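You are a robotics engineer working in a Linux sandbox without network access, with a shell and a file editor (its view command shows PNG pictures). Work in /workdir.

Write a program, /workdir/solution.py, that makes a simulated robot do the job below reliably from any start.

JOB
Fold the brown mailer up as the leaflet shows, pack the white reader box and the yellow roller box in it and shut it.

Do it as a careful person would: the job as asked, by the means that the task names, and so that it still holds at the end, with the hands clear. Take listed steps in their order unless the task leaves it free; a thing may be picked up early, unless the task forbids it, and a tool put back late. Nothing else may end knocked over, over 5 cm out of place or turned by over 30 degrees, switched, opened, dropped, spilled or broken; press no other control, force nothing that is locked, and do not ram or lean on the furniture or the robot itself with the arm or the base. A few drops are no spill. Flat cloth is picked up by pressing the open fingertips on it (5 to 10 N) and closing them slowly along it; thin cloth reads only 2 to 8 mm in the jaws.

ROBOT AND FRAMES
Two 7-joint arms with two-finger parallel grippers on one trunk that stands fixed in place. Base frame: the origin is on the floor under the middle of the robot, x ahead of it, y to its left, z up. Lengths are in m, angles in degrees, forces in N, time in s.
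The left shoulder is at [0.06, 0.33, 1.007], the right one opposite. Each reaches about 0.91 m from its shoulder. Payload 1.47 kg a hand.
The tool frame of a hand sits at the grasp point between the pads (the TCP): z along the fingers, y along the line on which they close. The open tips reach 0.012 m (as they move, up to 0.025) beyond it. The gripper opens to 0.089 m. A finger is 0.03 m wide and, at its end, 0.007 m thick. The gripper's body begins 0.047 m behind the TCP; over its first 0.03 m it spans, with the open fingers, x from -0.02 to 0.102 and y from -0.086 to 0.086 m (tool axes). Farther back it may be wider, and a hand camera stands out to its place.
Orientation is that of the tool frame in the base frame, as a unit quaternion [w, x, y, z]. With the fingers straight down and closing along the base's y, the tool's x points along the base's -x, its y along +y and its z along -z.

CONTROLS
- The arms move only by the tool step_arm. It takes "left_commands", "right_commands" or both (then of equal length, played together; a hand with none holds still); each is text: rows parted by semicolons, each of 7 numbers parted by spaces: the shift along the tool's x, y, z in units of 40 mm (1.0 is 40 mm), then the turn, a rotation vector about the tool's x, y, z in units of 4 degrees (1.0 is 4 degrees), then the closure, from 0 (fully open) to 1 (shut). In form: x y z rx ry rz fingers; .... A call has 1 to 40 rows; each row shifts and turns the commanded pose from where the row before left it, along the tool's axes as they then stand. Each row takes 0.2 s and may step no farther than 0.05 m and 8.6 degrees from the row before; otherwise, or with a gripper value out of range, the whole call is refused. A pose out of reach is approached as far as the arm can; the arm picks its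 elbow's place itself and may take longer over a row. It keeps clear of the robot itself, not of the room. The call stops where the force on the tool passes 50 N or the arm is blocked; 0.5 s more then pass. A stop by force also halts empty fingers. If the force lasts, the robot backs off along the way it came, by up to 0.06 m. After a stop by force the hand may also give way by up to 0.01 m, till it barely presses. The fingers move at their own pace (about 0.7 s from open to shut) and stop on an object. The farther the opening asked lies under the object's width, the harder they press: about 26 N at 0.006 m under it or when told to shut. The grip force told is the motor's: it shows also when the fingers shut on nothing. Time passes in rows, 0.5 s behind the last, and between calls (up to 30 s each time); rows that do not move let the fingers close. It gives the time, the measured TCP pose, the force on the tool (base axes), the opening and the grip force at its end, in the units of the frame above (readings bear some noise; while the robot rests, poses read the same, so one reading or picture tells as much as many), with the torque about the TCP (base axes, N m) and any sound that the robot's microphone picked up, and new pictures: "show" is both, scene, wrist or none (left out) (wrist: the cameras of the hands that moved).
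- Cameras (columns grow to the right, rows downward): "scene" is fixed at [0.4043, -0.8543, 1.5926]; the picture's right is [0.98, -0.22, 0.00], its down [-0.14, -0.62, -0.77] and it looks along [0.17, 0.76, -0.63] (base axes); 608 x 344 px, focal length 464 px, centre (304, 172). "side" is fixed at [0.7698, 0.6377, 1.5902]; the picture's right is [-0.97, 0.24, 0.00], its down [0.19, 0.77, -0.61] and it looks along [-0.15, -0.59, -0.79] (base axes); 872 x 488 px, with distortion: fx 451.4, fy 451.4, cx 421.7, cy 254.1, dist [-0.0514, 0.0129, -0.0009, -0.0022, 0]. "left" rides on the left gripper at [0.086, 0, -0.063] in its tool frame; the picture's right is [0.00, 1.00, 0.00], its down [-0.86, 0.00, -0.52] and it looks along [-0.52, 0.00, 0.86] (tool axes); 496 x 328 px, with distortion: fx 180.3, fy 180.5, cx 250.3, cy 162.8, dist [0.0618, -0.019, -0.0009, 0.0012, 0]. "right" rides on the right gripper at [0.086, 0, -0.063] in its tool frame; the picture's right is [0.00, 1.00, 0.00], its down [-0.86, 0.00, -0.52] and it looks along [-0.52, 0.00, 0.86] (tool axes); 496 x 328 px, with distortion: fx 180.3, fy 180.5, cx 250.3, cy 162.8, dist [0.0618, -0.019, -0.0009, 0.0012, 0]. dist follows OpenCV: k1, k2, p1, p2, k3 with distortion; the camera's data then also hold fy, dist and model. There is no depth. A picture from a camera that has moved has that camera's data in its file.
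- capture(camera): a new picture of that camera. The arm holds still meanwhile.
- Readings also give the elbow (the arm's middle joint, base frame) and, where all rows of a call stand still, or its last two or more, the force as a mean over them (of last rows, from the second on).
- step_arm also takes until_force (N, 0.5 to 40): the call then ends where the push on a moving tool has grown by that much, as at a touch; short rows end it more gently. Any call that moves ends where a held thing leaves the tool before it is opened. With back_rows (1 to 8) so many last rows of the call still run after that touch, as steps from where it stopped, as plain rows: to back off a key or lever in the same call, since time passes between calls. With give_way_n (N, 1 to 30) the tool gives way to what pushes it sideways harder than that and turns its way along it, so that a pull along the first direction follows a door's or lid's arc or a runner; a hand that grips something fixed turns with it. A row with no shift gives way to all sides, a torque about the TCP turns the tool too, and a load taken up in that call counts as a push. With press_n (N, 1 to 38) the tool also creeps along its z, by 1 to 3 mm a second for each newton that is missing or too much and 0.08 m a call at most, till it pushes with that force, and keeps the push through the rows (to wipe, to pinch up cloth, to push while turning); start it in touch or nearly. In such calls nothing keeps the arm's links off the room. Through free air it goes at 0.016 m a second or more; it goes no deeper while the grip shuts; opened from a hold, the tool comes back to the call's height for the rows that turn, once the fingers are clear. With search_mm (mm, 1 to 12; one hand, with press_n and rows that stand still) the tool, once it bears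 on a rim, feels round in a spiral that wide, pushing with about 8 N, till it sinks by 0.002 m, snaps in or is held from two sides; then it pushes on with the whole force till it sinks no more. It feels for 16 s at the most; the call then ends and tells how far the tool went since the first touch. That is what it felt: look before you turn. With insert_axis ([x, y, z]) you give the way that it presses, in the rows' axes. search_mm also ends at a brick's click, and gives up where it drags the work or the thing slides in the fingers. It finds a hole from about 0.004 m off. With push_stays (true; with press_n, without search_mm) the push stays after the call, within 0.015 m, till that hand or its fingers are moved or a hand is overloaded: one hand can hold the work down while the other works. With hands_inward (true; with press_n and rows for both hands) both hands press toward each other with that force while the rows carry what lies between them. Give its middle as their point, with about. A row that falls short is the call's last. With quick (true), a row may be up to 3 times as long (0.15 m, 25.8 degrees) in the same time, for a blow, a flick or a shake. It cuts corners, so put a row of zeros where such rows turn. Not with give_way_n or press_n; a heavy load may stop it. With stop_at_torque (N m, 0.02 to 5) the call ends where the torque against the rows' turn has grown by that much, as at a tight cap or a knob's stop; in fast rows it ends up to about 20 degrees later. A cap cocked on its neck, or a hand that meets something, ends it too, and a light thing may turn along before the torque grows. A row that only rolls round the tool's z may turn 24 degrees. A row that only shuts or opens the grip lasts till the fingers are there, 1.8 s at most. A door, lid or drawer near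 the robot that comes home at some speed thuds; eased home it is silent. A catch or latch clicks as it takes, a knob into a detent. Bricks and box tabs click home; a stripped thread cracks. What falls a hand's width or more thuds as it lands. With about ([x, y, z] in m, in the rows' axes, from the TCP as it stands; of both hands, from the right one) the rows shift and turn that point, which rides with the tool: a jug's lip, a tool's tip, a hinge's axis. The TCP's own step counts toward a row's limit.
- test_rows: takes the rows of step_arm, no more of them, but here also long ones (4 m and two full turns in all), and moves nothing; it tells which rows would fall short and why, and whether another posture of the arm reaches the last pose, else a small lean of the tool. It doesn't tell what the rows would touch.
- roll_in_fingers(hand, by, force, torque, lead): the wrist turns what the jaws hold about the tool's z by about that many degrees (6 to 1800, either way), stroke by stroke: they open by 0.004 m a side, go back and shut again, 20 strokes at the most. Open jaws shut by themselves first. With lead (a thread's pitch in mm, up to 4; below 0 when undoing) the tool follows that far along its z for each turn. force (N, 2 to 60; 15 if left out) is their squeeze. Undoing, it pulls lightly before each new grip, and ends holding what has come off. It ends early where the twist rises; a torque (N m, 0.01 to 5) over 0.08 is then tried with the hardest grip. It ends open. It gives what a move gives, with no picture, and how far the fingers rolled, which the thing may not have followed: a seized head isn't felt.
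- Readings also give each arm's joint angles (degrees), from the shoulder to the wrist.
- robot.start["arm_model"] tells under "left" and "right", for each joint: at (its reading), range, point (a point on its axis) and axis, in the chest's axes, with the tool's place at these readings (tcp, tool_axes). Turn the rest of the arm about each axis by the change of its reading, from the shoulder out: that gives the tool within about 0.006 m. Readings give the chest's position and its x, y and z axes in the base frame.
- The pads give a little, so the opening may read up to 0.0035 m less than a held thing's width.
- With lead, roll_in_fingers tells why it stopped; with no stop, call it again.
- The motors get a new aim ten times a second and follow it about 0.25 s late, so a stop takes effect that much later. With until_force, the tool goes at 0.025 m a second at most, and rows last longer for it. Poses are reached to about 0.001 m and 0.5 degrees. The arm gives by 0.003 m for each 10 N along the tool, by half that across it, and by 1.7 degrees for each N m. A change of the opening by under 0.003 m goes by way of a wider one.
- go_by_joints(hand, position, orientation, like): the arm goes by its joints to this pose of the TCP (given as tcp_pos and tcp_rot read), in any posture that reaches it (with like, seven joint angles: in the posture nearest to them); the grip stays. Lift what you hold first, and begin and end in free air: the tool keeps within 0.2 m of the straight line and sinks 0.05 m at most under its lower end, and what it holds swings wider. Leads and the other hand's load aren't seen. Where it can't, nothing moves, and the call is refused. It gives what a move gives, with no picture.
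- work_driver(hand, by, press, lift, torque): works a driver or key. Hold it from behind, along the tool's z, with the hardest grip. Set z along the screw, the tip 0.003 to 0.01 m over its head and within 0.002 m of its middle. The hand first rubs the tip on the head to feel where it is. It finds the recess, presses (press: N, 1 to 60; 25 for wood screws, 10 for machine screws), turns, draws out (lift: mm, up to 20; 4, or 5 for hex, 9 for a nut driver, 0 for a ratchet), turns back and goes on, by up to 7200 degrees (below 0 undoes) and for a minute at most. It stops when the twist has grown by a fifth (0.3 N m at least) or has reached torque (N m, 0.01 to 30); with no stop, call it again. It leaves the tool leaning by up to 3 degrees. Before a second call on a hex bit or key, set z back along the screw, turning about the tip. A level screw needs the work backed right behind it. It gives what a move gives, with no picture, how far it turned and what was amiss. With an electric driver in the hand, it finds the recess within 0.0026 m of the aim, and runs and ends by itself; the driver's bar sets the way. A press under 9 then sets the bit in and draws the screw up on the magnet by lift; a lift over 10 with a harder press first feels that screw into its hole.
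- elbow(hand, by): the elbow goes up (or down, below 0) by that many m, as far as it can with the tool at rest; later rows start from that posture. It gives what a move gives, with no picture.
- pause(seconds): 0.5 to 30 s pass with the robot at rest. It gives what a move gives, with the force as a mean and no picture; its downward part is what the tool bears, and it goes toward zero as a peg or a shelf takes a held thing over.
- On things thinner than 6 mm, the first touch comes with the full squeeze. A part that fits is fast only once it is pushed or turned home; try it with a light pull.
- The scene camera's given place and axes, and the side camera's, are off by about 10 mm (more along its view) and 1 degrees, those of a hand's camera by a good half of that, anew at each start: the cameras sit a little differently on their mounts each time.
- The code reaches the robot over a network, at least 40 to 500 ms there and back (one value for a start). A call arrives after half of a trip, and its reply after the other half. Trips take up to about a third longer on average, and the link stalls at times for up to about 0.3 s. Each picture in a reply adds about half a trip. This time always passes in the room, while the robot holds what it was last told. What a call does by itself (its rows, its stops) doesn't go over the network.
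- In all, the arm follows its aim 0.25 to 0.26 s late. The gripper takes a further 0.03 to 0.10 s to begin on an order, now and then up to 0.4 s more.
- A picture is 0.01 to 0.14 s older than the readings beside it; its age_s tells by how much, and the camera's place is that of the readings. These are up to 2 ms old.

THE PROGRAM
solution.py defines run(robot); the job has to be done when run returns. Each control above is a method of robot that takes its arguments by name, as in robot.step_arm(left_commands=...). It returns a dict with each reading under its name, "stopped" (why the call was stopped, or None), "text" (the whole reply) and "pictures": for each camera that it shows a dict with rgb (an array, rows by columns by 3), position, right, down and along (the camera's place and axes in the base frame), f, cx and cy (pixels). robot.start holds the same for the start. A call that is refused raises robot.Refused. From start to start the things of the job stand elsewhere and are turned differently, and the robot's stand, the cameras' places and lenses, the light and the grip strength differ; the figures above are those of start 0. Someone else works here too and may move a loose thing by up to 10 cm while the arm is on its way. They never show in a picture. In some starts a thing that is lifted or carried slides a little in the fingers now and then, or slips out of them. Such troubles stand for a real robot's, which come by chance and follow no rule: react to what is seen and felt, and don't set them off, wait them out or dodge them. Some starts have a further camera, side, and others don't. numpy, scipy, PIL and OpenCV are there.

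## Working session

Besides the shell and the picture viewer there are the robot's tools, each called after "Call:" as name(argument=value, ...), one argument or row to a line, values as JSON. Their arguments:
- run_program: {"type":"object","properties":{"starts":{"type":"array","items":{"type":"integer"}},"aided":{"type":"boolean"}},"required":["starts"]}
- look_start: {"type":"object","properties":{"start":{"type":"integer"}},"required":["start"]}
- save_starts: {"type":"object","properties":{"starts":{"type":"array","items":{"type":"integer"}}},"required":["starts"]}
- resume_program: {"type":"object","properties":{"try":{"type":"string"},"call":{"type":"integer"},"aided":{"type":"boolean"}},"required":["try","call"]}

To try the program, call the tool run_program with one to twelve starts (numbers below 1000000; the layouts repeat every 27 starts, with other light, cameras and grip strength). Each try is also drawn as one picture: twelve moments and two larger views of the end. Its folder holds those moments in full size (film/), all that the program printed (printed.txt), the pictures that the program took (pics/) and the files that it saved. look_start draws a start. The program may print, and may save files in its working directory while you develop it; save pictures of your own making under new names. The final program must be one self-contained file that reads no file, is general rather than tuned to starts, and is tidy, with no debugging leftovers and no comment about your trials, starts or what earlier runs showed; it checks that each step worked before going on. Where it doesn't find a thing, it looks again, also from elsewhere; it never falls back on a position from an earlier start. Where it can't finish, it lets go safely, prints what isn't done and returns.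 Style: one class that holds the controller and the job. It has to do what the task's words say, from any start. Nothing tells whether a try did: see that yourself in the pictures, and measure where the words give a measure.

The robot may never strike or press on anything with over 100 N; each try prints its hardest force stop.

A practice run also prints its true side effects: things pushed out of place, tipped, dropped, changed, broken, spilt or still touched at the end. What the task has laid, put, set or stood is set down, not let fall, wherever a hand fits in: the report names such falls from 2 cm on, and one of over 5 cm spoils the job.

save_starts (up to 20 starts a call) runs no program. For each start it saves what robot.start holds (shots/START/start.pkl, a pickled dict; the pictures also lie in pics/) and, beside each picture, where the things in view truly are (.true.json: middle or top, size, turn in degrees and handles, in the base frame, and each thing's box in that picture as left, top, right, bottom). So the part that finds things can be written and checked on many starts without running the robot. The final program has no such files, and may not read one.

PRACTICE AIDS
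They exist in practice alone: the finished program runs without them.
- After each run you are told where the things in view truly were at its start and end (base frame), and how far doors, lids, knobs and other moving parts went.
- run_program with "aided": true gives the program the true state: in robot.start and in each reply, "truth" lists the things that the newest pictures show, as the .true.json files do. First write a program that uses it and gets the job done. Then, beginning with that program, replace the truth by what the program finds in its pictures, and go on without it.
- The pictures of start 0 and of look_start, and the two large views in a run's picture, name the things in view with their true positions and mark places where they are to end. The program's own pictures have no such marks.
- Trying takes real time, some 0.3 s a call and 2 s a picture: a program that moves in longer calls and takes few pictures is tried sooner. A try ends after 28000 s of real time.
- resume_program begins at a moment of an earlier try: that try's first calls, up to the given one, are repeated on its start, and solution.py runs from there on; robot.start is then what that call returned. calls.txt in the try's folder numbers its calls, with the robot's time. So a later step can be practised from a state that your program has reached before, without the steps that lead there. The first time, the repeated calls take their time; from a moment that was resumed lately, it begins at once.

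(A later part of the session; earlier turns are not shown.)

```bash
cd /workdir && cat src/50_fold.py
```

```text
    # ---------------------------------------------------------------- taking and giving up holds

    def bearing(self, side):
        """Bearing of the hand's camera: 0 is outward, away from the other arm, and 90 straight ahead."""
        x, y, _ = self.aim[side][1][:, 0]
        return np.degrees(np.arctan2(x, -side * y))

    def station(self, side, camera, out=200):
        """Waypoint high up beside the mailer, from where the hand sees it. The camera cannot face its own shoulder."""
        if -125 < camera < -20:
            camera = -125 if camera < -65 else -20
        return self.at((out, -30, 210), downward(camera), self.closure[side], side=side, place=(*self.origin[:2], -90))

    def park(self, side, out=200):
        """Go straight to the station, or by the joints if one of them comes to its end on the way."""
        station = self.station(side, self.bearing(side), out)
        try:
            self.move({side: [station]})
        except RuntimeError:
            if self.reading['stopped']:
                raise
            self.swing(side, station)

    def ready(self, side, camera):
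        """Go to the station with the camera on a bearing."""
        if np.linalg.norm(self.aim[side][0] - self.station(side, camera)[0]) > 80:
            self.park(side)
        self.swing(side, self.station(side, camera))

    def release(self, side):
        """Stop pressing, or lower a held box till it stands; open the jaws a little, back out and go to the station."""
        if self.holds[side] == 'box':
            self.move({side: [self.here(side, (0, 0, -self.tip(side)[2]))]}, until_force=4)
        position, axes = self.pose(side)
        if self.opening(side) > JAWS * (1 - self.closure[side]) + 1.2:
            width = min(self.opening(side) + 28, JAWS)
            self.move({side: [(position, axes, self.closure[side])] + [(position, axes, closure_for(width))] * 2})
            if self.opening(side) < width - 14:
                self.move({side: [(position, axes, closure_for(min(width + 10, JAWS)))] * 4})
        if position[2] < BENCH + 200:
            way = np.array([0, 0, 1]) if self.holds[side] == 'flat' else -axes[:, 2]
            self.move({side: [(position + back * way, axes, self.closure[side]) for back in (0, 85)]})
        self.holds[side] = None
        self.park(side)

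    def check_grip(self, side, what, least=1.2, most=6.5):
        if not least < self.opening(side) < most:
            raise RuntimeError('the %s hand does not hold the %s' % (HAND[side], what))

    def hold_flat(self, point, axes, closure, newtons, want=None):
        """Pin the card to the bench with both fingertips of the left hand."""
        height = 6.5 + 15 * abs(axes[2, 0]) + (JAWS * (1 - closure) / 2 + 4.6) * abs(axes[2, 1])
        self.move({LEFT: [self.at((*point, height + rise), axes, closure) for rise in (60, 40, 25, 12, 5, 0)]})
        self.press(LEFT, newtons, 8, want)
        self.holds[LEFT], self.angle['base'] = 'flat', 0

    def on_front_wall(self, side, radius, closure, angle=75):
        return self.at((50, -WALL_V - radius * cosd(angle), HINGE_Z + radius * sind(angle)),
                       downward(0, 90 - angle, -90), closure, side=side)

    def hold_front_wall(self, side, newtons):
        """Grip the raised front wall from above, and press the mailer down by it."""
        if self.holds[side] != 'front wall':
            self.ready(side, 0)
            self.look()
            angle = np.clip(self.angle['front wall'], 60, 90)
            self.move({side: [self.on_front_wall(side, radius, 0.55, angle) for radius in (120, 90, 60, 40, 18)]
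                       + [self.on_front_wall(side, 18, closure) for closure in (0.8, 1, 1)]})
            self.check_grip(side, 'front wall')
            self.holds[side], self.angle['front wall'] = 'front wall', 75
        if newtons:
            self.press(side, newtons)

    def hold_side_wall(self, side):
        """Grip a finished side wall from above, and press the mailer down by it."""
        if self.holds[side] != 'side wall':
            self.ready(side, -90)
            self.look()
            self.move({side: [self.at((RIM_U, -22 - 0.3 * (z - 42), z), downward(-90, 18, -90), closure, side=side)
                              for z, closure in ((110, 0.7), (80, 0.7), (60, 0.7), (42, 0.7), (42, 1), (42, 1))]})
            self.check_grip(side, 'side wall', 6, 14)
            self.press(side, 18)
            self.holds[side] = 'side wall'

    # ---------------------------------------------------------------- front and back wall

    def lift_front_edge(self):
        """Push against the blank's front edge with the narrow side of the fingers, and lift it by friction."""
        def at_edge(out, z):
            return self.at((35, -WALL_V - out, z), downward(90, 1, 90), 1, NARROW)

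        self.move({RIGHT: [at_edge(out, z) for out, z in ((74, 60), (72, 15), (69, 6), (66, 1.2))]})
        self.settle(RIGHT, 0.4, NARROW)
        self.push(RIGHT, 15, (0, 1, 0), [self.here(RIGHT)] * 7)
        radius = -WALL_V - self.tip(RIGHT, NARROW)[1]
        if abs(radius - 60) > 7:
            raise RuntimeError('the finger missed the front edge')
        self.strokes(RIGHT, [at_edge(*swung(angle, min(radius, 61) - 9 + angle / 14))
                             for angle in (*range(3, 25, 3), *range(28, 57, 4))], [at_edge(*swung(56, 70))])
        self.move({RIGHT: [at_edge(90, 90)]})

    def fold_front_wall(self):
        """Lift the front wall by its edge, then get under it and bend it far over, so that it stays up."""
        def behind(angle, radius, u=80, lean=None):
            out, height = swung(angle, radius)
            lean = lean or np.interp(angle, [115, 150], [35, 17])
            return self.at((u, -WALL_V - out, height), downward(90, lean, -90), 1, NARROW)

        self.ready(LEFT, 90)
        self.ready(RIGHT, 90)
        self.move({LEFT: [self.at((-15, 24, 130), downward(90, 15, 90), 0)],
                   RIGHT: [self.at((60, -130, 130), downward(90))]})
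        if self.look('front wall') and self.angle['front wall'] < 5:
            self.place_blank()
            return self.fold_front_wall()
        self.hold_flat((-15, 24), downward(90, 20, 90), 0, 38, (0, 6))
        self.look()
        for _ in range(4):
            if self.angle['front wall'] >= 16:
                break
            self.lift_front_edge()
            self.look('front wall')
        else:
            raise RuntimeError('the finger keeps slipping off the front edge')
        self.strokes(RIGHT, [behind(30, 82, 50, 15), behind(15, 76)]
                     + [behind(angle, 52) for angle in (*range(20, 141, 10), 149)],
                     [behind(angle, 54) for angle in range(135, 70, -15)] + [behind(75, 92)])
        self.angle['front wall'] = 75
        self.ready(RIGHT, 0)
        self.check(front_wall=62)

    def start_back_crease(self):
        """Pin the back wall and swing the base up by the front wall and down again, which leaves the lid raised."""
        def swinging(angle):
            grip = self.turned(self.on_front_wall(RIGHT, 18, 1), (0, WALL_V, HINGE_Z), (-1, 0, 0), angle)
            crease = 0, WALL_V - 2 * WALL_V * cosd(angle), HINGE_Z + 2 * WALL_V * sind(angle)
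            return self.turned(grip, crease, (1, 0, 0), 0.5 * angle)

        if not self.holds[LEFT]:
            self.ready(LEFT, 90)
            self.ready(RIGHT, 0)
            self.look('base', 'back wall')
            if self.angle['back wall'] >= 14:
                return
        self.move({LEFT: [self.here(LEFT, (0, 0, 30))]})
        self.hold_flat((-30, 92), downward(90, 18, 90), 0, 30)
        self.hold_front_wall(RIGHT, 0)
        self.strokes(RIGHT, [swinging(angle) for angle in range(2, 59, 4)], [swinging(angle) for angle in (50, 42, 34, 27)])
        self.release(LEFT)
        self.move({RIGHT: [swinging(angle) for angle in range(24, -1, -4)]})
        self.angle['back wall'] = 20
        self.ready(LEFT, 0)
        self.check(back_wall=14)

    def fold_back_wall(self):
        """Pin the left side flap, reach under the raised lid and bend the back wall far over with it."""
        low, high = sideways((0.77, 0, 0.64), (-1, 0, 0)), sideways((0.88, 0.15, 0.45), (-0.3, 0, 1))

        def behind(angle, radius, u, axes):
            out, height = swung(angle, radius)
            return self.at(touching((u, WALL_V + out, height), (0, -sind(angle), cosd(angle)), axes)
                           + CARD / 2 * np.array([0, -sind(angle), cosd(angle)]), axes)

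        def over(angle):
            axes = blend(high, downward(180, 28, 45), np.interp(angle, [95, 135], [0, 1]))
            return behind(angle, np.interp(angle, [75, 95, 115, 135, 145], [180, 150, 100, 60, 52]), 62, axes)

        self.ready(LEFT, 0)
        if not self.holds[RIGHT]:
            self.look('base', 'back wall')
        self.hold_flat((-205, 0), downward(180, 5, 180), 0.2, 25, (0, 0))
        self.release(RIGHT)
        self.look()
        self.ready(RIGHT, 150)
        self.strokes(RIGHT, [self.at((u, 228, z), low) for u, z in ((190, 130), (150, 90), (115, 50), (100, 34), (76, 33))],
                     [behind(angle, 182, 66, blend(low, high, min((angle - 18) / 24, 1))) for angle in range(25, 66, 10)]
                     + [over(angle) for angle in (*range(75, 136, 10), 140, 145, 149)],
                     [over(angle) for angle in range(145, 64, -10)] + [self.at((200, 130, 170), high)])
        self.angle['back wall'] = 71
        self.move({RIGHT: [self.station(RIGHT, 180, 230)]})
        self.ready(RIGHT, 0)
        self.release(LEFT)
        self.check(back_wall=60)

    # ---------------------------------------------------------------- ears

    def fold_ear(self, side, end):
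        """Sweep an ear of the back wall (end 1) or the front wall (end -1) far in."""
        height = 20 if end > 0 else 16

        def axes(angle):
            if end < 0:
                return downward(0, 12, 0)
            return downward(np.interp(angle, [0, 120], [0, -25]), np.interp(angle, [45, 135], [30, 15]),
                            np.interp(angle, [60, 150], [0, -70]))

        def behind(angle, shift=(0, 0, 0), lean=None):
            radius = np.interp(angle, [0, 60, 100], [52, 45, 38] if end > 0 else [46, 40, 36])
            lean = lean or (np.interp(angle, [0, 90, 150], [0, 8, 20]) if end > 0 else 15)
            wall = WALL_V + height * sind(lean) / cosd(lean)
            point = EAR_U + radius * cosd(angle), end * (wall - radius * sind(angle)), height
            return self.at(touching(point, (-sind(angle), -end * cosd(angle), 0), axes(angle)) + shift,
                           axes(angle), side=side)

        room = 14 if end > 0 else -30
        self.strokes(side, [behind(0, (u, room, z), 15) for u, z in ((60, 90), (25, 45), (0, 0))],
                     [behind(angle) for angle in (*range(0, 136, 15), 152)],
                     [behind(angle) for angle in (130, 110, 90, 70)] + [behind(70, (45, -5 * end, 70))])

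    def fold_ears(self, side):
        if self.holds[side]:
            self.release(side)
        self.ready(side, 0)
        self.hold_front_wall(-side, 15)
        self.look()
        names = HAND[side] + ' front ear', HAND[side] + ' back ear'
        for name, end in zip(names, (-1, 1)):
            if self.angle[name] < 62:
                self.fold_ear(side, end)
                self.angle[name] = 76
        self.park(side)
        self.check(**{name: 62 for name in names}, back_wall=52)

    # ---------------------------------------------------------------- side walls

    def under_flap(self, side, v, point, lean=35, camera=180, depth=14):
        """Waypoint that sets the fingers' side, so far up from their tips, against a point given by u and z."""
        u, z = point + heading(-lean) * (15 * abs(cosd(camera)) + 11.5 * abs(sind(camera)))
        return self.at((u, v, z), downward(camera, lean, 0), 1, (0, 0, -depth), side)

    @staticmethod
    def flap_end(angle, tilt=0):
        """u and z of the end of a straight side flap, with the mailer tipped up on that side by the tilt."""
        return np.array([-SIDE_U, HINGE_Z]) + 2 * SIDE_U * heading(tilt) + STRIP * heading(tilt + angle)

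    def raise_side(self, side):
        """Tip the mailer by its front wall, get a finger under a side flap and bend it up, so that it stays raised."""
        def under(point, lean=35, depth=14):
            return self.under_flap(side, -10, point, lean, 180, depth)

        def lifting(angle):
            return under(self.flap_end(angle), np.interp(angle, [40, 85], [35, 0]), np.interp(angle, [50, 80], [14, 22]))

        def tipped(tilt):
            return self.turned(self.on_front_wall(-side, 18, 1), (-side * SIDE_U, 0, 0), (0, -side, 0), tilt)

        if self.holds[side]:
            self.release(side)
        self.ready(side, 180)
        self.hold_front_wall(-side, 0)
        self.move({side: [under(np.array([245, 120]))]})
        self.look()
        self.move({-side: [tipped(tilt) for tilt in np.linspace(0, 9, 6)]})
        self.move({side: [under(self.flap_end(0, 9) + gap, depth=28) for gap in ((20, 10), (10, -3), (0, 0))]})
        shares = np.linspace(0.1, 1, 10)
        self.move({side: [under(self.flap_end(40 * share, 9 * (1 - share)), depth=28 - 14 * share) for share in shares],
                   -side: [tipped(9 * (1 - share)) for share in shares]})
        self.strokes(side, [lifting(angle) for angle in range(45, 96, 5)], [lifting(angle) for angle in range(85, 34, -10)]
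                     + [under(self.flap_end(35) + (35, 10)), under(np.array([245, 170]))])
        name = HAND[side] + ' outer wall'
        self.angle[name] = 42
        self.check(**{name: 28})

    def on_ears(self, side, u, v, z, closure):
        return self.at((u, v, z), downward(-90, 9, -90), closure, side=side)

    def straddle_ears(self, side, v, z):
        """Come down astride of the tips of two ears that flare out, draw them in and go on down to a height."""
        high = max(z, 27)
        self.move({side: [self.on_ears(side, 102, v, high + rise, 0.6) for rise in (60, 30, 10, 0)]
                   + [self.on_ears(side, u, v, high, closure) for u, closure in ((100, 0.7), (97, 0.8), (94, 0.9))]
                   + [self.on_ears(side, 91.5, v, height, 0.9) for height in np.linspace(high, z + 1, 3)]})
        self.settle(side, z)

    def pinch_ears(self, side, newtons=0):
        if newtons:
            self.push(side, newtons, (0, 0, -1), [self.here(side, closure=1)] * 3, push_stays=True)
        else:
            self.move({side: [self.here(side, closure=1)] * 2})
        self.check_grip(side, 'ears')
        self.holds[side] = 'ears'

    def drag_ears(self, side):
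        """Pull pinched ears down till the fingers stand on the base. An ear that is down already slides in the jaws,
        unless the hand strays out of line with it; so the force grows by steps, and the hand is kept in line."""
        forces = 0, 14, 25, 33, 38, 38, 38, 38, 38
        for before, newtons in zip(forces, forces[1:]):
            trim = -1.3 * ARM_SHOVE * (newtons - before) * self.axes.T @ self.outward(side)
            trim[0] += 92.5 * side - self.tip(side)[0]
            self.push(side, newtons, (0, 0, -1), [self.here(side, trim * share) for share in (0.3, 0.7, 1, 1, 1)],
                      push_stays=True)
            if self.tip(side)[2] < LANDED + 1.5:
                return
        raise RuntimeError('the %s ears do not come down' % HAND[side])

    def ease_ears(self, side, rise):
        """Let pinched ears come up a little, so that the walls no longer lean inward."""
        u, v, z = self.tip(side) * (side, 1, 1)
        self.move({side: [self.on_ears(side, u, v, height, 1) for height in (z, z + rise / 2)]})
        self.settle(side, z + rise)

    def leave_ears(self, side):
        u, v, z = self.tip(side) * (side, 1, 1)
        self.move({side: [self.on_ears(side, u, v, z + 1, closure) for closure in (self.closure[side], 0.91)]
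                   + [self.on_ears(side, 93, v, height, 0.91) for height in np.linspace(z + 2, 50, 4)]
                   + [self.on_ears(side, 96, v, 62, 0.8), self.on_ears(side, 100, v, 110, 0.75)]})
        self.holds[side] = None
        self.angle.update({HAND[side] + ' front ear': 86, HAND[side] + ' back ear': 82})

    def square_walls(self):
        """Hold the front wall upright and pull the back wall up by the right ears; then the left ears keep them so.

        Neither may lean inward, where it or a wing of the lid would be in the way of the side flaps."""
        if not self.holds[LEFT]:
            self.raise_sunken_flaps()
        self.ready(RIGHT, -90)
        self.hold_front_wall(LEFT, 0)
        self.move({RIGHT: [self.on_ears(RIGHT, 125, -30, 150, 0.6), self.on_ears(RIGHT, 102, 6.5, 110, 0.6)],
                   LEFT: [self.on_front_wall(LEFT, 18, 1, angle) for angle in (80, 85, 91)]})
        self.press(LEFT, 10, 5)
        self.angle.update({'front wall': 91, 'right front ear': 86, 'left front ear': 86})
        self.look('back wall')
        self.straddle_ears(RIGHT, 6.5, min(LANDED + (93.5 - self.angle['back wall']) / EAR_GAIN, 34))
        self.pinch_ears(RIGHT)
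        self.drag_ears(RIGHT)
        self.ease_ears(RIGHT, 3.5)
        self.angle.update({'front wall': 90, 'back wall': 88, 'right front ear': 90, 'right back ear': 90,
                           'left back ear': 83, 'right outer wall': 27, 'left outer wall': 32})
        self.release(LEFT)
        self.ready(LEFT, -90)
        self.move({LEFT: [self.on_ears(LEFT, 110, -50, 140, 0.6), self.on_ears(LEFT, 102, 1, 110, 0.6)]})
        self.check(back_wall=76)
        if self.angle['back wall'] < 86:
            self.pull_up_back_wall()
        else:
            self.straddle_ears(LEFT, 1, LANDED + 3)
            self.press(LEFT, 20)
        self.pinch_ears(LEFT, 22)
        self.leave_ears(RIGHT)
        self.park(RIGHT)
        self.angle.update({'back wall': 88, 'left front ear': 92, 'left back ear': 92, 'left outer wall': 25})
        self.check(back_wall=85)

    def pull_up_back_wall(self):
        """Drag the left ears down too, by what the back wall still lacks, and let the right ones ease both walls."""
        self.straddle_ears(LEFT, 1, LANDED + (92.5 - self.angle['back wall']) / EAR_GAIN)
        self.pinch_ears(LEFT)
        self.move({RIGHT: [self.here(RIGHT, closure=0.91)]})
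        self.drag_ears(LEFT)
        self.pinch_ears(RIGHT)
        self.push(LEFT, 20, (0, 0, -1), [self.here(LEFT, closure=0.9)] * 3, push_stays=True)
        self.ease_ears(RIGHT, 3)

    def raise_sunken_flaps(self):
        for side in HAND:
            self.ready(side, 180)
        self.look('left outer wall', 'right outer wall')
        for side in (LEFT, RIGHT):
            if self.angle[HAND[side] + ' outer wall'] < 30:
                self.raise_side(side)
        if self.holds[RIGHT]:
            self.release(RIGHT)

    def roll_side(self, side):
        """Stand a side flap up, roll it over the ears between the open jaws and push its tabs into their slots."""
        def raising(angle):
            return self.under_flap(side, -30, self.flap_end(angle), np.interp(angle, [40, 80], [35, 0]),
                                   np.interp(angle, [60, 90], [180, 270]), np.interp(angle, [10, 25, 50, 80], [9, 14, 14, 22]))

        def astride(point, width, gap, depth=0.0):
            return self.at((point[0], -30, point[1]), downward(-90), closure_for(width), (0, width / 2 + gap, -depth), side)

        def bending(angle, radius, width, gap, depth=0.0):
            point = np.array([SIDE_U, HINGE_Z + OUTER]) + radius * heading(90 + angle) + 1.25 * heading(angle)
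            return astride(point, width, gap, depth)

        def folding(angle, radius):
            point = np.array([SIDE_U - TOP, HINGE_Z + OUTER]) + radius * heading(90 + angle) + 1.25 * heading(angle)
            return astride(point, 100 - point[0], 0)

        def closing(width, z):
            return self.at((100.5 - width / 2, -30, z), downward(-90), closure_for(width), side=side)

        self.ready(side, 180)
        self.move({side: [self.under_flap(side, -30, np.array([245, 150]))]})
        self.look(HAND[side] + ' outer wall')
        start = np.clip(self.angle[HAND[side] + ' outer wall'], 15, 35) - 5
        self.move({side: [self.shifted(raising(start), (side * out, 0, rise)) for out, rise in ((30, 45), (18, 22))]})
        self.move({side: [raising(angle) for angle in np.linspace(start, 90, 16)]}, until_force=14)
        if self.reading['stopped']:
            raise RuntimeError('the %s flap cannot be stood up' % HAND[side])
        self.clicks = 0
        self.strokes(side, [bending(angle, 47, 0, 11.5, 7.5) for angle in range(5, 46, 5)],
                     [bending(45 + 4.5 * step, 44 + step / 2, 6.5 * step, 6) for step in range(1, 11)],
                     [folding(angle, 48 if angle < 130 else 50) for angle in range(100, 141, 10)]
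                     + [closing(42, 20), closing(38, 11)],
                     [closing(*step) for step in ((31, 10), (26, 11), (21, 13), (17, 15), (13, 17), (10, 19))])
        self.latch(side)
        self.angle.update({HAND[side] + ' ' + name: angle for name, angle in (
            ('outer wall', 90), ('wall top', 85), ('inner wall', 95), ('front ear', 90), ('back ear', 90))})

    def latch(self, side):
        """Drag the rolled wall down between the jaws, and press on its top, till both tabs have clicked."""
        def above(z, closure):
            return self.at((RIM_U, -30, z), downward(-90), closure, side=side)

        for _ in range(3):
            self.move({side: [above(20, 1)] * 2})
            if not 6 < self.opening(side) < 13:
                raise RuntimeError('the %s wall is not rolled in' % HAND[side])
            self.press(side, 34, 10)
            self.move({side: [above(20, 1), above(20, 0.75), above(20, 0.75), above(75, 0.75)]})
            if self.clicks < 2:
                self.move({side: [above(75, 1)] * 2 + [above(RIM_Z + 3, 1)]})
                self.press(side, 25)
                self.move({side: [above(75, 1)]})
            if self.clicks >= 2:
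                self.move({side: [self.here(side, (0, -10, 50))]})
                return self.park(side)
            self.move({side: [above(75, 0.7)] * 2 + [above(45, 0.7), above(20, 0.7)]})
        raise RuntimeError('the tabs of the %s wall did not click' % HAND[side])

    def roll_right_side(self):
        if self.holds[LEFT] != 'ears':
            self.square_walls()
        self.roll_side(RIGHT)

    def roll_left_side(self):
        self.hold_side_wall(RIGHT)
        if self.holds[LEFT]:
            self.leave_ears(LEFT)
        self.roll_side(LEFT)
        self.release(RIGHT)
```

```bash
cd /workdir && cat src/60_pack.py src/70_shut.py src/90_run.py
```

```text
    # ---------------------------------------------------------------- packing

    @staticmethod
    def over_bench(point, camera, rise, width, lean, tilt=0):
        """Waypoint with the lowest corner of the open fingertips just over a point of the bench, plus a rise.

        The point and the camera's bearing are in the robot's frame."""
        axes = yawed(camera) @ rotation((1, 0, 0), tilt) @ downward(0, lean, 0)
        height = max(2.5 + 15 * sind(abs(lean)) + (width / 2 + 4.6) * sind(abs(tilt)), 6.5) + rise
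        closure = closure_for(width)
        return np.array([point[0], point[1], BENCH + height]) - axes[:, 2] * tip_reach(closure), axes, closure

    def clearance(self, waypoint):
        """How far a hand stays from the mailer and from other things, which are taken to be as tall as they are wide."""
        middles = waypoint[0] + HAND_SPHERES[:, :3] @ waypoint[1].T
        to_card = np.linalg.norm(middles[:, None] - self.rims(self.state())[0], axis=2).min(1)
        heights = 6 * ndimage.distance_transform_edt(self.blocked) + 20 * self.blocked
        cells = (middles[:, :2] - (AREA[0][0], AREA[1][0])) / 5
        over = middles[:, 2] - BENCH - ndimage.map_coordinates(heights, cells.T, order=1, mode='nearest')
        return (np.minimum(to_card, over) - HAND_SPHERES[:, 3]).min()

    def choose_grasp(self, box):
        """Hand, camera bearing, lean and tilt with which a box can be gripped across its width."""
        nearer = RIGHT if box['middle'][1] < self.origin[1] else LEFT
        for side in (nearer, -nearer):
            for lean, tilt, skew in GRASPS:
                for camera in sorted((box['yaw'] + skew, box['yaw'] + skew + 180), key=cosd):
                    low, high = (self.over_bench(box['middle'], camera, rise, 50, lean, tilt) for rise in (0, 90))
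                    if (abs(self.wrist_roll(side, low)) < 168 and self.clearance(low) > 3
                            and self.within_reach(side, low) and self.within_reach(side, high)):
                        return side, camera, lean, tilt
        raise RuntimeError('the box is out of reach')

    def swivel(self, side, start, end):
        """Waypoints from one to another, within reach and with the wrist rolling the way that its range allows."""
        bearings = [np.degrees(np.arctan2(axes[1, 0], axes[0, 0])) for _, axes, _ in (start, end)]
        roll = self.wrist_roll(side, end) - self.wrist_roll(side, start)
        turn = roll + wrap(bearings[1] - bearings[0] - roll)
        return [self.drawn_in(side, (start[0] + (end[0] - start[0]) * share,
                                     yawed(turn * share) @ blend(start[1], yawed(-turn) @ end[1], share), end[2]))
                for share in np.linspace(0, 1, 2 + int(abs(turn) // 34))[1:-1]] + [end]

    def within_reach(self, side, waypoint):
        """Whether the arm reaches a waypoint with a little to spare."""
        position, axes, _ = waypoint
        return self.posture(side, (position + (position - self.shoulder(side)) / 60, axes))[1] < 1

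    def drawn_in(self, side, waypoint):
        """The waypoint, brought level toward the shoulder if it is too far out."""
        position, axes, closure = waypoint
        inward = (self.shoulder(side) - position) * (1, 1, 0)
        trials = ((position + share * inward, axes, closure) for share in (0, 0.02, 0.04, 0.07))
        return next((trial for trial in trials if self.within_reach(side, trial)), waypoint)

    def search_box(self, name):
        """Look for a box in the mailer and on both sides of it."""
        for side in HAND:
            self.ready(side, 0)
        for stations in (((110, -40, 0), (240, 120, 90)), ((350, -60, 0), (350, 150, 60))):
            views = []
            for u, v, camera in stations:
                self.move({side: [self.at((u, v, 270), downward(camera), side=side, place=(*self.origin[:2], -90))]
                           for side in HAND})
                views += self.shots(RIGHT, LEFT)
            self.boxes[name] = self.find_box(name, views)
            if self.boxes[name]:
                break
        for side in HAND:
            self.park(side, 260)
        if not self.boxes[name]:
            raise RuntimeError('the %s is not in sight' % name)

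    def pick_up(self, name):
        """Look at a box from above, grip it and lift it. Gives the hand and its lean."""
        for _ in range(4):
            if not self.boxes[name]:
                self.search_box(name)
            expected = self.boxes[name]
            side, camera, lean, tilt = self.choose_grasp(expected)
            self.park(-side, 260)
            self.park(side, 280)
            above = self.over_bench(expected['middle'], camera, 90, JAWS, lean, tilt)
            self.move({side: self.swivel(side, self.here(side), self.shifted(above, (0, 0, 70))) + [above]})
            box = self.boxes[name] = self.find_box(name, self.shots(side))
            if box and np.linalg.norm(box['middle'] - expected['middle']) < 20 > abs(wrap(box['yaw'] - expected['yaw'], 180)):
                camera += wrap(box['yaw'] - expected['yaw'], 180)
                width = box['size'][1]

                def around(rise, gap):
                    return self.over_bench(box['middle'], camera, rise, width + gap, lean, tilt)

                self.move({side: [around(rise, 18) for rise in (60, 40, box['size'][2] + 4)]})
                self.move({side: [around(0, 18)]}, until_force=8)
                if not self.reading['stopped']:
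                    self.move({side: [around(0, gap) for gap in (8, 2, -8, -8)]})
                    self.move({side: [self.here(side, (0, 0, rise)) for rise in (5, 20, 42)]})
                    if abs(self.opening(side) - width) < 5:
                        self.holds[side] = 'box'
                        return side, lean
                self.move({side: [self.here(side, closure=closure_for(width + 18))] * 2})
            self.move({side: [self.here(side, (0, 0, 180 - self.tip(side)[2]))]})
            self.boxes[name] = self.find_box(name, self.shots(side))
        raise RuntimeError('the %s could not be picked up' % name)

    def carry(self, name, side, path):
        """Take the held box along waypoints, and make sure that it is still held."""
        self.move({side: [(position, axes, self.closure[side]) for position, axes, _ in path]})
        if abs(self.opening(side) - self.boxes[name]['size'][1]) > 4:
            self.boxes[name] = self.holds[side] = None
            raise RuntimeError('the %s has slipped from the fingers' % name)

    def set_down(self, name, side, point, camera, lean):
        """Lower the held box till it stands, let go of it and lift the hand."""
        width = self.boxes[name]['size'][1]
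        self.carry(name, side, [self.over_bench(point, camera, rise, width, lean) for rise in (45, 25, 14)])
        self.move({side: [self.over_bench(point, camera, -2, width, lean)[:2] + (self.closure[side],)]}, until_force=4)
        self.holds[side] = None
        self.move({side: [self.here(side, (0, 0, rise), closure_for(width + 10)) for rise in (0, 0, 1, 25, 60, 110)]})
        self.boxes[name] = dict(self.boxes[name], middle=np.array([*point[:2], BENCH + 9]), yaw=camera)

    def set_aside(self, name, side, lean):
        """Put the held box on the nearest free spot that its hand reaches well."""
        grid, taken = self.bench_grid(5), self.blocked | self.reserved
        for other, box in self.boxes.items():
            if box and other != name:
                taken = taken | self.covered(box, 5)
        room = 5 * ndimage.distance_transform_edt(~taken)
        reach = np.linalg.norm((grid - self.shoulder(side))[..., :2], axis=-1)
        cost = (np.linalg.norm(grid - self.boxes[name]['middle'], axis=-1) + 30 * np.maximum(58 - room, 0)
                + 5 * np.maximum(np.abs(reach - 490) - 150, 0))
        spot = grid[np.unravel_index(cost.argmin(), cost.shape)]
        outward = spot - self.shoulder(side)
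        camera = np.degrees(np.arctan2(outward[1], outward[0])) + np.clip(self.wrist_roll(side, self.here(side)), -150, 150)
        self.carry(name, side, self.swivel(side, self.here(side), self.over_bench(spot, camera, 45, 40, lean)))
        self.set_down(name, side, spot, camera, lean)

    def packed(self, name):
        box = self.boxes[name]
        return box is not None and (np.abs(self.axes.T @ (box['middle'] - self.origin))[:2] < (80, 45)).all()

    def pack(self, name):
        """Fetch a box, carry it round the raised lid and set it down in the mailer."""
        if not self.boxes[name]:
            self.search_box(name)
        if self.packed(name):
            return
        side, lean = self.pick_up(name)
        if lean < 10:
            self.set_aside(name, side, lean)
            side, lean = self.pick_up(name)
        camera, u = self.yaw - 90, GOODS[name]['u']

        def over(point, rise, turn=0):
            return self.over_bench(self.origin + self.axes @ (*point, 0), camera - side * turn, rise, 40, lean)

        start_u, start_v, _ = self.tip(side)
        way = np.sign(start_u)
        path = [self.here(side, (way * max(310 - abs(start_u), 0) if start_v > -100 else 0, 0, 0))]
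        path += self.swivel(side, path[0], over((way * 310, -40), 50, 35))
        self.carry(name, side, path + [over((way * 170, -20), 85, 20), over((u, -10), 85)])
        self.look()
        self.set_down(name, side, self.origin + self.axes @ (u, 3, 0), camera, lean)
        self.move({side: [self.at((u, 20, 190), downward(-90, 8, -90), 0)]})
        self.look()
        self.boxes[name] = self.find_box(name, self.shots(side))
        self.move({side: [self.station(side, -120, 260)]})
        if not self.packed(name):
            raise RuntimeError('the %s is not to be seen in the mailer' % name)

    # ---------------------------------------------------------------- lid

    def lid_lean(self):
        return np.clip(self.angle['back wall'] + self.angle['lid'] - 90, -5, 15)

    def fold_tuck_flap(self):
        """Pinch the tuck flap from the side and turn it far over."""
        def pinching(angle, u, closure):
            crease = on_lid(lean, 0, LID)
            return self.turned(self.at(crease + (u, 0, 28), sideways((1, 0, 0), (0, 0, -1)), closure),
                               crease, (1, 0, 0), lean + angle)

        self.hold_side_wall(LEFT)
        self.ready(RIGHT, 0)
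        self.look()
        lean, start = self.lid_lean(), self.angle['tuck flap']
        self.swing(RIGHT, pinching(start, 200, 0.5))
        self.move({RIGHT: [pinching(start, u, closure) for u, closure in ((110, 0.5), (66, 0.5), (66, 1), (66, 1))]})
        self.check_grip(RIGHT, 'tuck flap')
        self.move({RIGHT: [pinching(angle, 66, 1) for angle in np.linspace(start, 110, 15)]})
        self.check_grip(RIGHT, 'tuck flap')
        self.move({RIGHT: [pinching(angle, 66, 1) for angle in np.linspace(102, 60, 6)]
                   + [pinching(60, u, 0.7) for u in (66, 66, 160)] + [pinching(30, 200, 1)]})
        self.angle['tuck flap'] = 54
        self.ready(RIGHT, 0)

    def fold_wing(self, side):
        """Sweep a wing of the lid far in."""
        def behind(angle, shift=(0, 0, 0)):
            axes = sideways((*heading(np.interp(angle, [0, 60, 150], [20, 5, -20])), 0.4), (0, 0, 1))
            radius = np.interp(angle, [0, 60, 120], [42, 40, 38])
            tipped = lean + np.interp(angle, [0, 30, 90, 150], [0, 7, 0, -7])
            point = on_lid(tipped, WING_U + radius * cosd(angle), 56, radius * sind(angle))
            push = on_lid(tipped, -sind(angle), 0, cosd(angle)) - on_lid(tipped, 0, 0)
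            return self.at(touching(point, push, axes) + shift, axes, side=side)

        if self.holds[side]:
            self.release(side)
        self.hold_side_wall(-side)
        self.ready(side, 180)
        self.look()
        lean, name = self.lid_lean(), HAND[side] + ' lid wing'
        self.strokes(side, [behind(0, shift) for shift in ((70, 15, 40), (30, 15, 0), (0, 12, 0))],
                     [behind(angle) for angle in (*range(0, 136, 15), 152)],
                     [behind(angle) for angle in (135, 120, 100, 80, 60)]
                     + [behind(60, shift) for shift in ((60, -20, 20), (110, -20, 50))])
        self.angle[name] = 80
        self.park(side)
        self.check(**{name: 68})

    def lean_on_left_wall(self, u):
        """Press on the left wall's top with the leaning fingers, whose side then funnels the wing in from u."""
        height = RIM_Z + (SIDE_U + 1.2 - u) * sind(28) / cosd(28)
        self.move({LEFT: [self.at((u + out, -3, height + rise), downward(0, 28, 0), 1, (-15, 0, 0), LEFT)
                          for out, rise in ((12, 8), (0, 3))]})
        self.press(LEFT, 15)
        self.holds[LEFT] = 'wall top'

    def shut_lid(self):
        """Bring the lid down with the open jaws astride its corner, so that wing and tuck flap go in with it."""
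        def at_wing(angle, length, u, width, gap=0):
            axes = downward(40, 22, 0)
            point = on_lid(angle, u - width * axes[0, 1], length, -1.3 - gap)
            return self.at(point, axes, closure_for(width), (-15, -width / 2, 0))

        def at_corner(length, u, width, axes):
            return self.at(on_lid(54, u, length, -1.3), axes, closure_for(width), (-15, -width / 2, 0))

        def at_flap(angle, bend, radius):
            back = on_lid(angle, 45, 68, -1.3)
            span = on_lid(angle, 45, LID + radius * cosd(bend) + 1.3 * sind(bend),
                          radius * sind(bend) - 1.3 * cosd(bend)) - back
            width = np.linalg.norm(span)
            return self.at(back, downward(0, np.degrees(np.arctan2(-span[2], -span[1])), -90), closure_for(width),
                           (0, -width / 2, 0))

        def on_top(angle, length, lean):
            return self.at(on_lid(angle, 30, length, -1.3), downward(0, lean, 90), 0.35, (0, -33.5 if lean > 0 else -29, 0))

        for side in HAND:
            if self.holds[side]:
                self.release(side)
            self.ready(side, 0)
        self.look('lid')
        self.move({LEFT: [self.at((u, -3, z), downward(0, 28, 0), 1, (-15, 0, 0), LEFT) for u, z in ((170, 120), (125, 80))]})
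        self.lean_on_left_wall(85)
        start = at_wing(self.lid_lean(), 78, 125, 85, 10)
        self.strokes(RIGHT, [self.shifted(start, shift) for shift in ((40, 0, 90), (10, 0, 40), (0, 0, 0))],
                     [at_wing(*step) for step in ((10, 76, 110, 70), (18, 72, 97, 58), (26, 66, 88, 52), (34, 60, 84, 50),
                                                  (40, 57, 84, 50))],
                     [at_wing(angle, 56, 84, 48) for angle in (44, 48, 51, 54)],
                     [at_corner(60, 55, 70, downward(40, 18, 10)), at_corner(66, 55, 88, downward(35, 20, 68)),
                      at_corner(68, 50, 88, downward(18, 25, 90)), at_corner(68, 35, 88, downward(0, 25, 90))],
                     [at_flap(54, bend, radius) for bend, radius in ((55, 44), (70, 42), (85, 40), (100, 38), (115, 36))],
                     [at_flap(*step) for step in ((57, 115, 35), (60, 115, 34), (63, 113, 32), (66, 110, 30), (69, 106, 28))])
        self.lean_on_left_wall(93)
        self.strokes(RIGHT, [on_top(*step) for step in ((70, 72, -8), (74, 76, 5), (80, 80, 14), (86, 84, 18), (90, 86, 18),
                                                        (93, 86, 18))],
                     [on_top(angle, 86, 18) for angle in (90, 85, 75)])
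        self.move({RIGHT: [self.here(RIGHT, (30, 0, 90))]})
        self.angle.update({'lid': 90, 'tuck flap': 88, 'left lid wing': 89, 'right lid wing': 89})
        self.park(RIGHT)
        self.release(LEFT)
        self.move({side: [self.here(side, closure=0)] * 3 for side in HAND})
        self.check(lid=76)

    # ---------------------------------------------------------------- the job

    def stages(self):
        return [
            ('place the blank', self.place_blank),
            ('fold up the front wall', self.fold_front_wall),
            ('start the back crease', self.start_back_crease),
            ('fold up the back wall', self.fold_back_wall),
            ('fold in the right ears', self.fold_ears, RIGHT),
            ('fold in the left ears', self.fold_ears, LEFT),
            ('raise the left side flap', self.raise_side, LEFT),
            ('raise the right side flap', self.raise_side, RIGHT),
            ('stand the walls upright', self.square_walls),
            ('roll in the right wall', self.roll_right_side),
            ('roll in the left wall', self.roll_left_side),
            *(('pack the ' + name, self.pack, name) for name in GOODS),
            ('fold the tuck flap', self.fold_tuck_flap),
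            ('fold the right wing', self.fold_wing, RIGHT),
            ('fold the left wing', self.fold_wing, LEFT),
            ('shut the lid', self.shut_lid),
        ]

    def let_go(self):
        """Take both hands off the work and up to their stations."""
        for side in sorted(HAND, key=lambda side: self.holds[side] is not None):
            try:
                self.release(side)
            except (RuntimeError, self.robot.Refused) as trouble:
                print('While letting go:', trouble)
        if self.angle['right inner wall'] < 60:
            for name in PANELS:
                self.angle[name] = min([self.angle[name]] + [rest for end, rest in RESTS.items() if name.endswith(end)])

    def attempt(self, what, stage, *arguments):
        """Carry out a stage; after a mishap let go and begin it again. Tells whether it has worked."""
        for _ in range(3):
            try:
                stage(*arguments)
                return True
            except (RuntimeError, self.robot.Refused) as trouble:
                print('Trying to %s: %s' % (what, trouble))
                self.let_go()
        return False

    def run(self):
        stages = self.stages()
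        for index, stage in enumerate(stages):
            if not self.attempt(*stage):
                print('Not done:', ', '.join(stage[0] for stage in stages[index:]))
                return
        print('The mailer is folded, packed and shut.')


def run(robot):
    MailerJob(robot).run()
```

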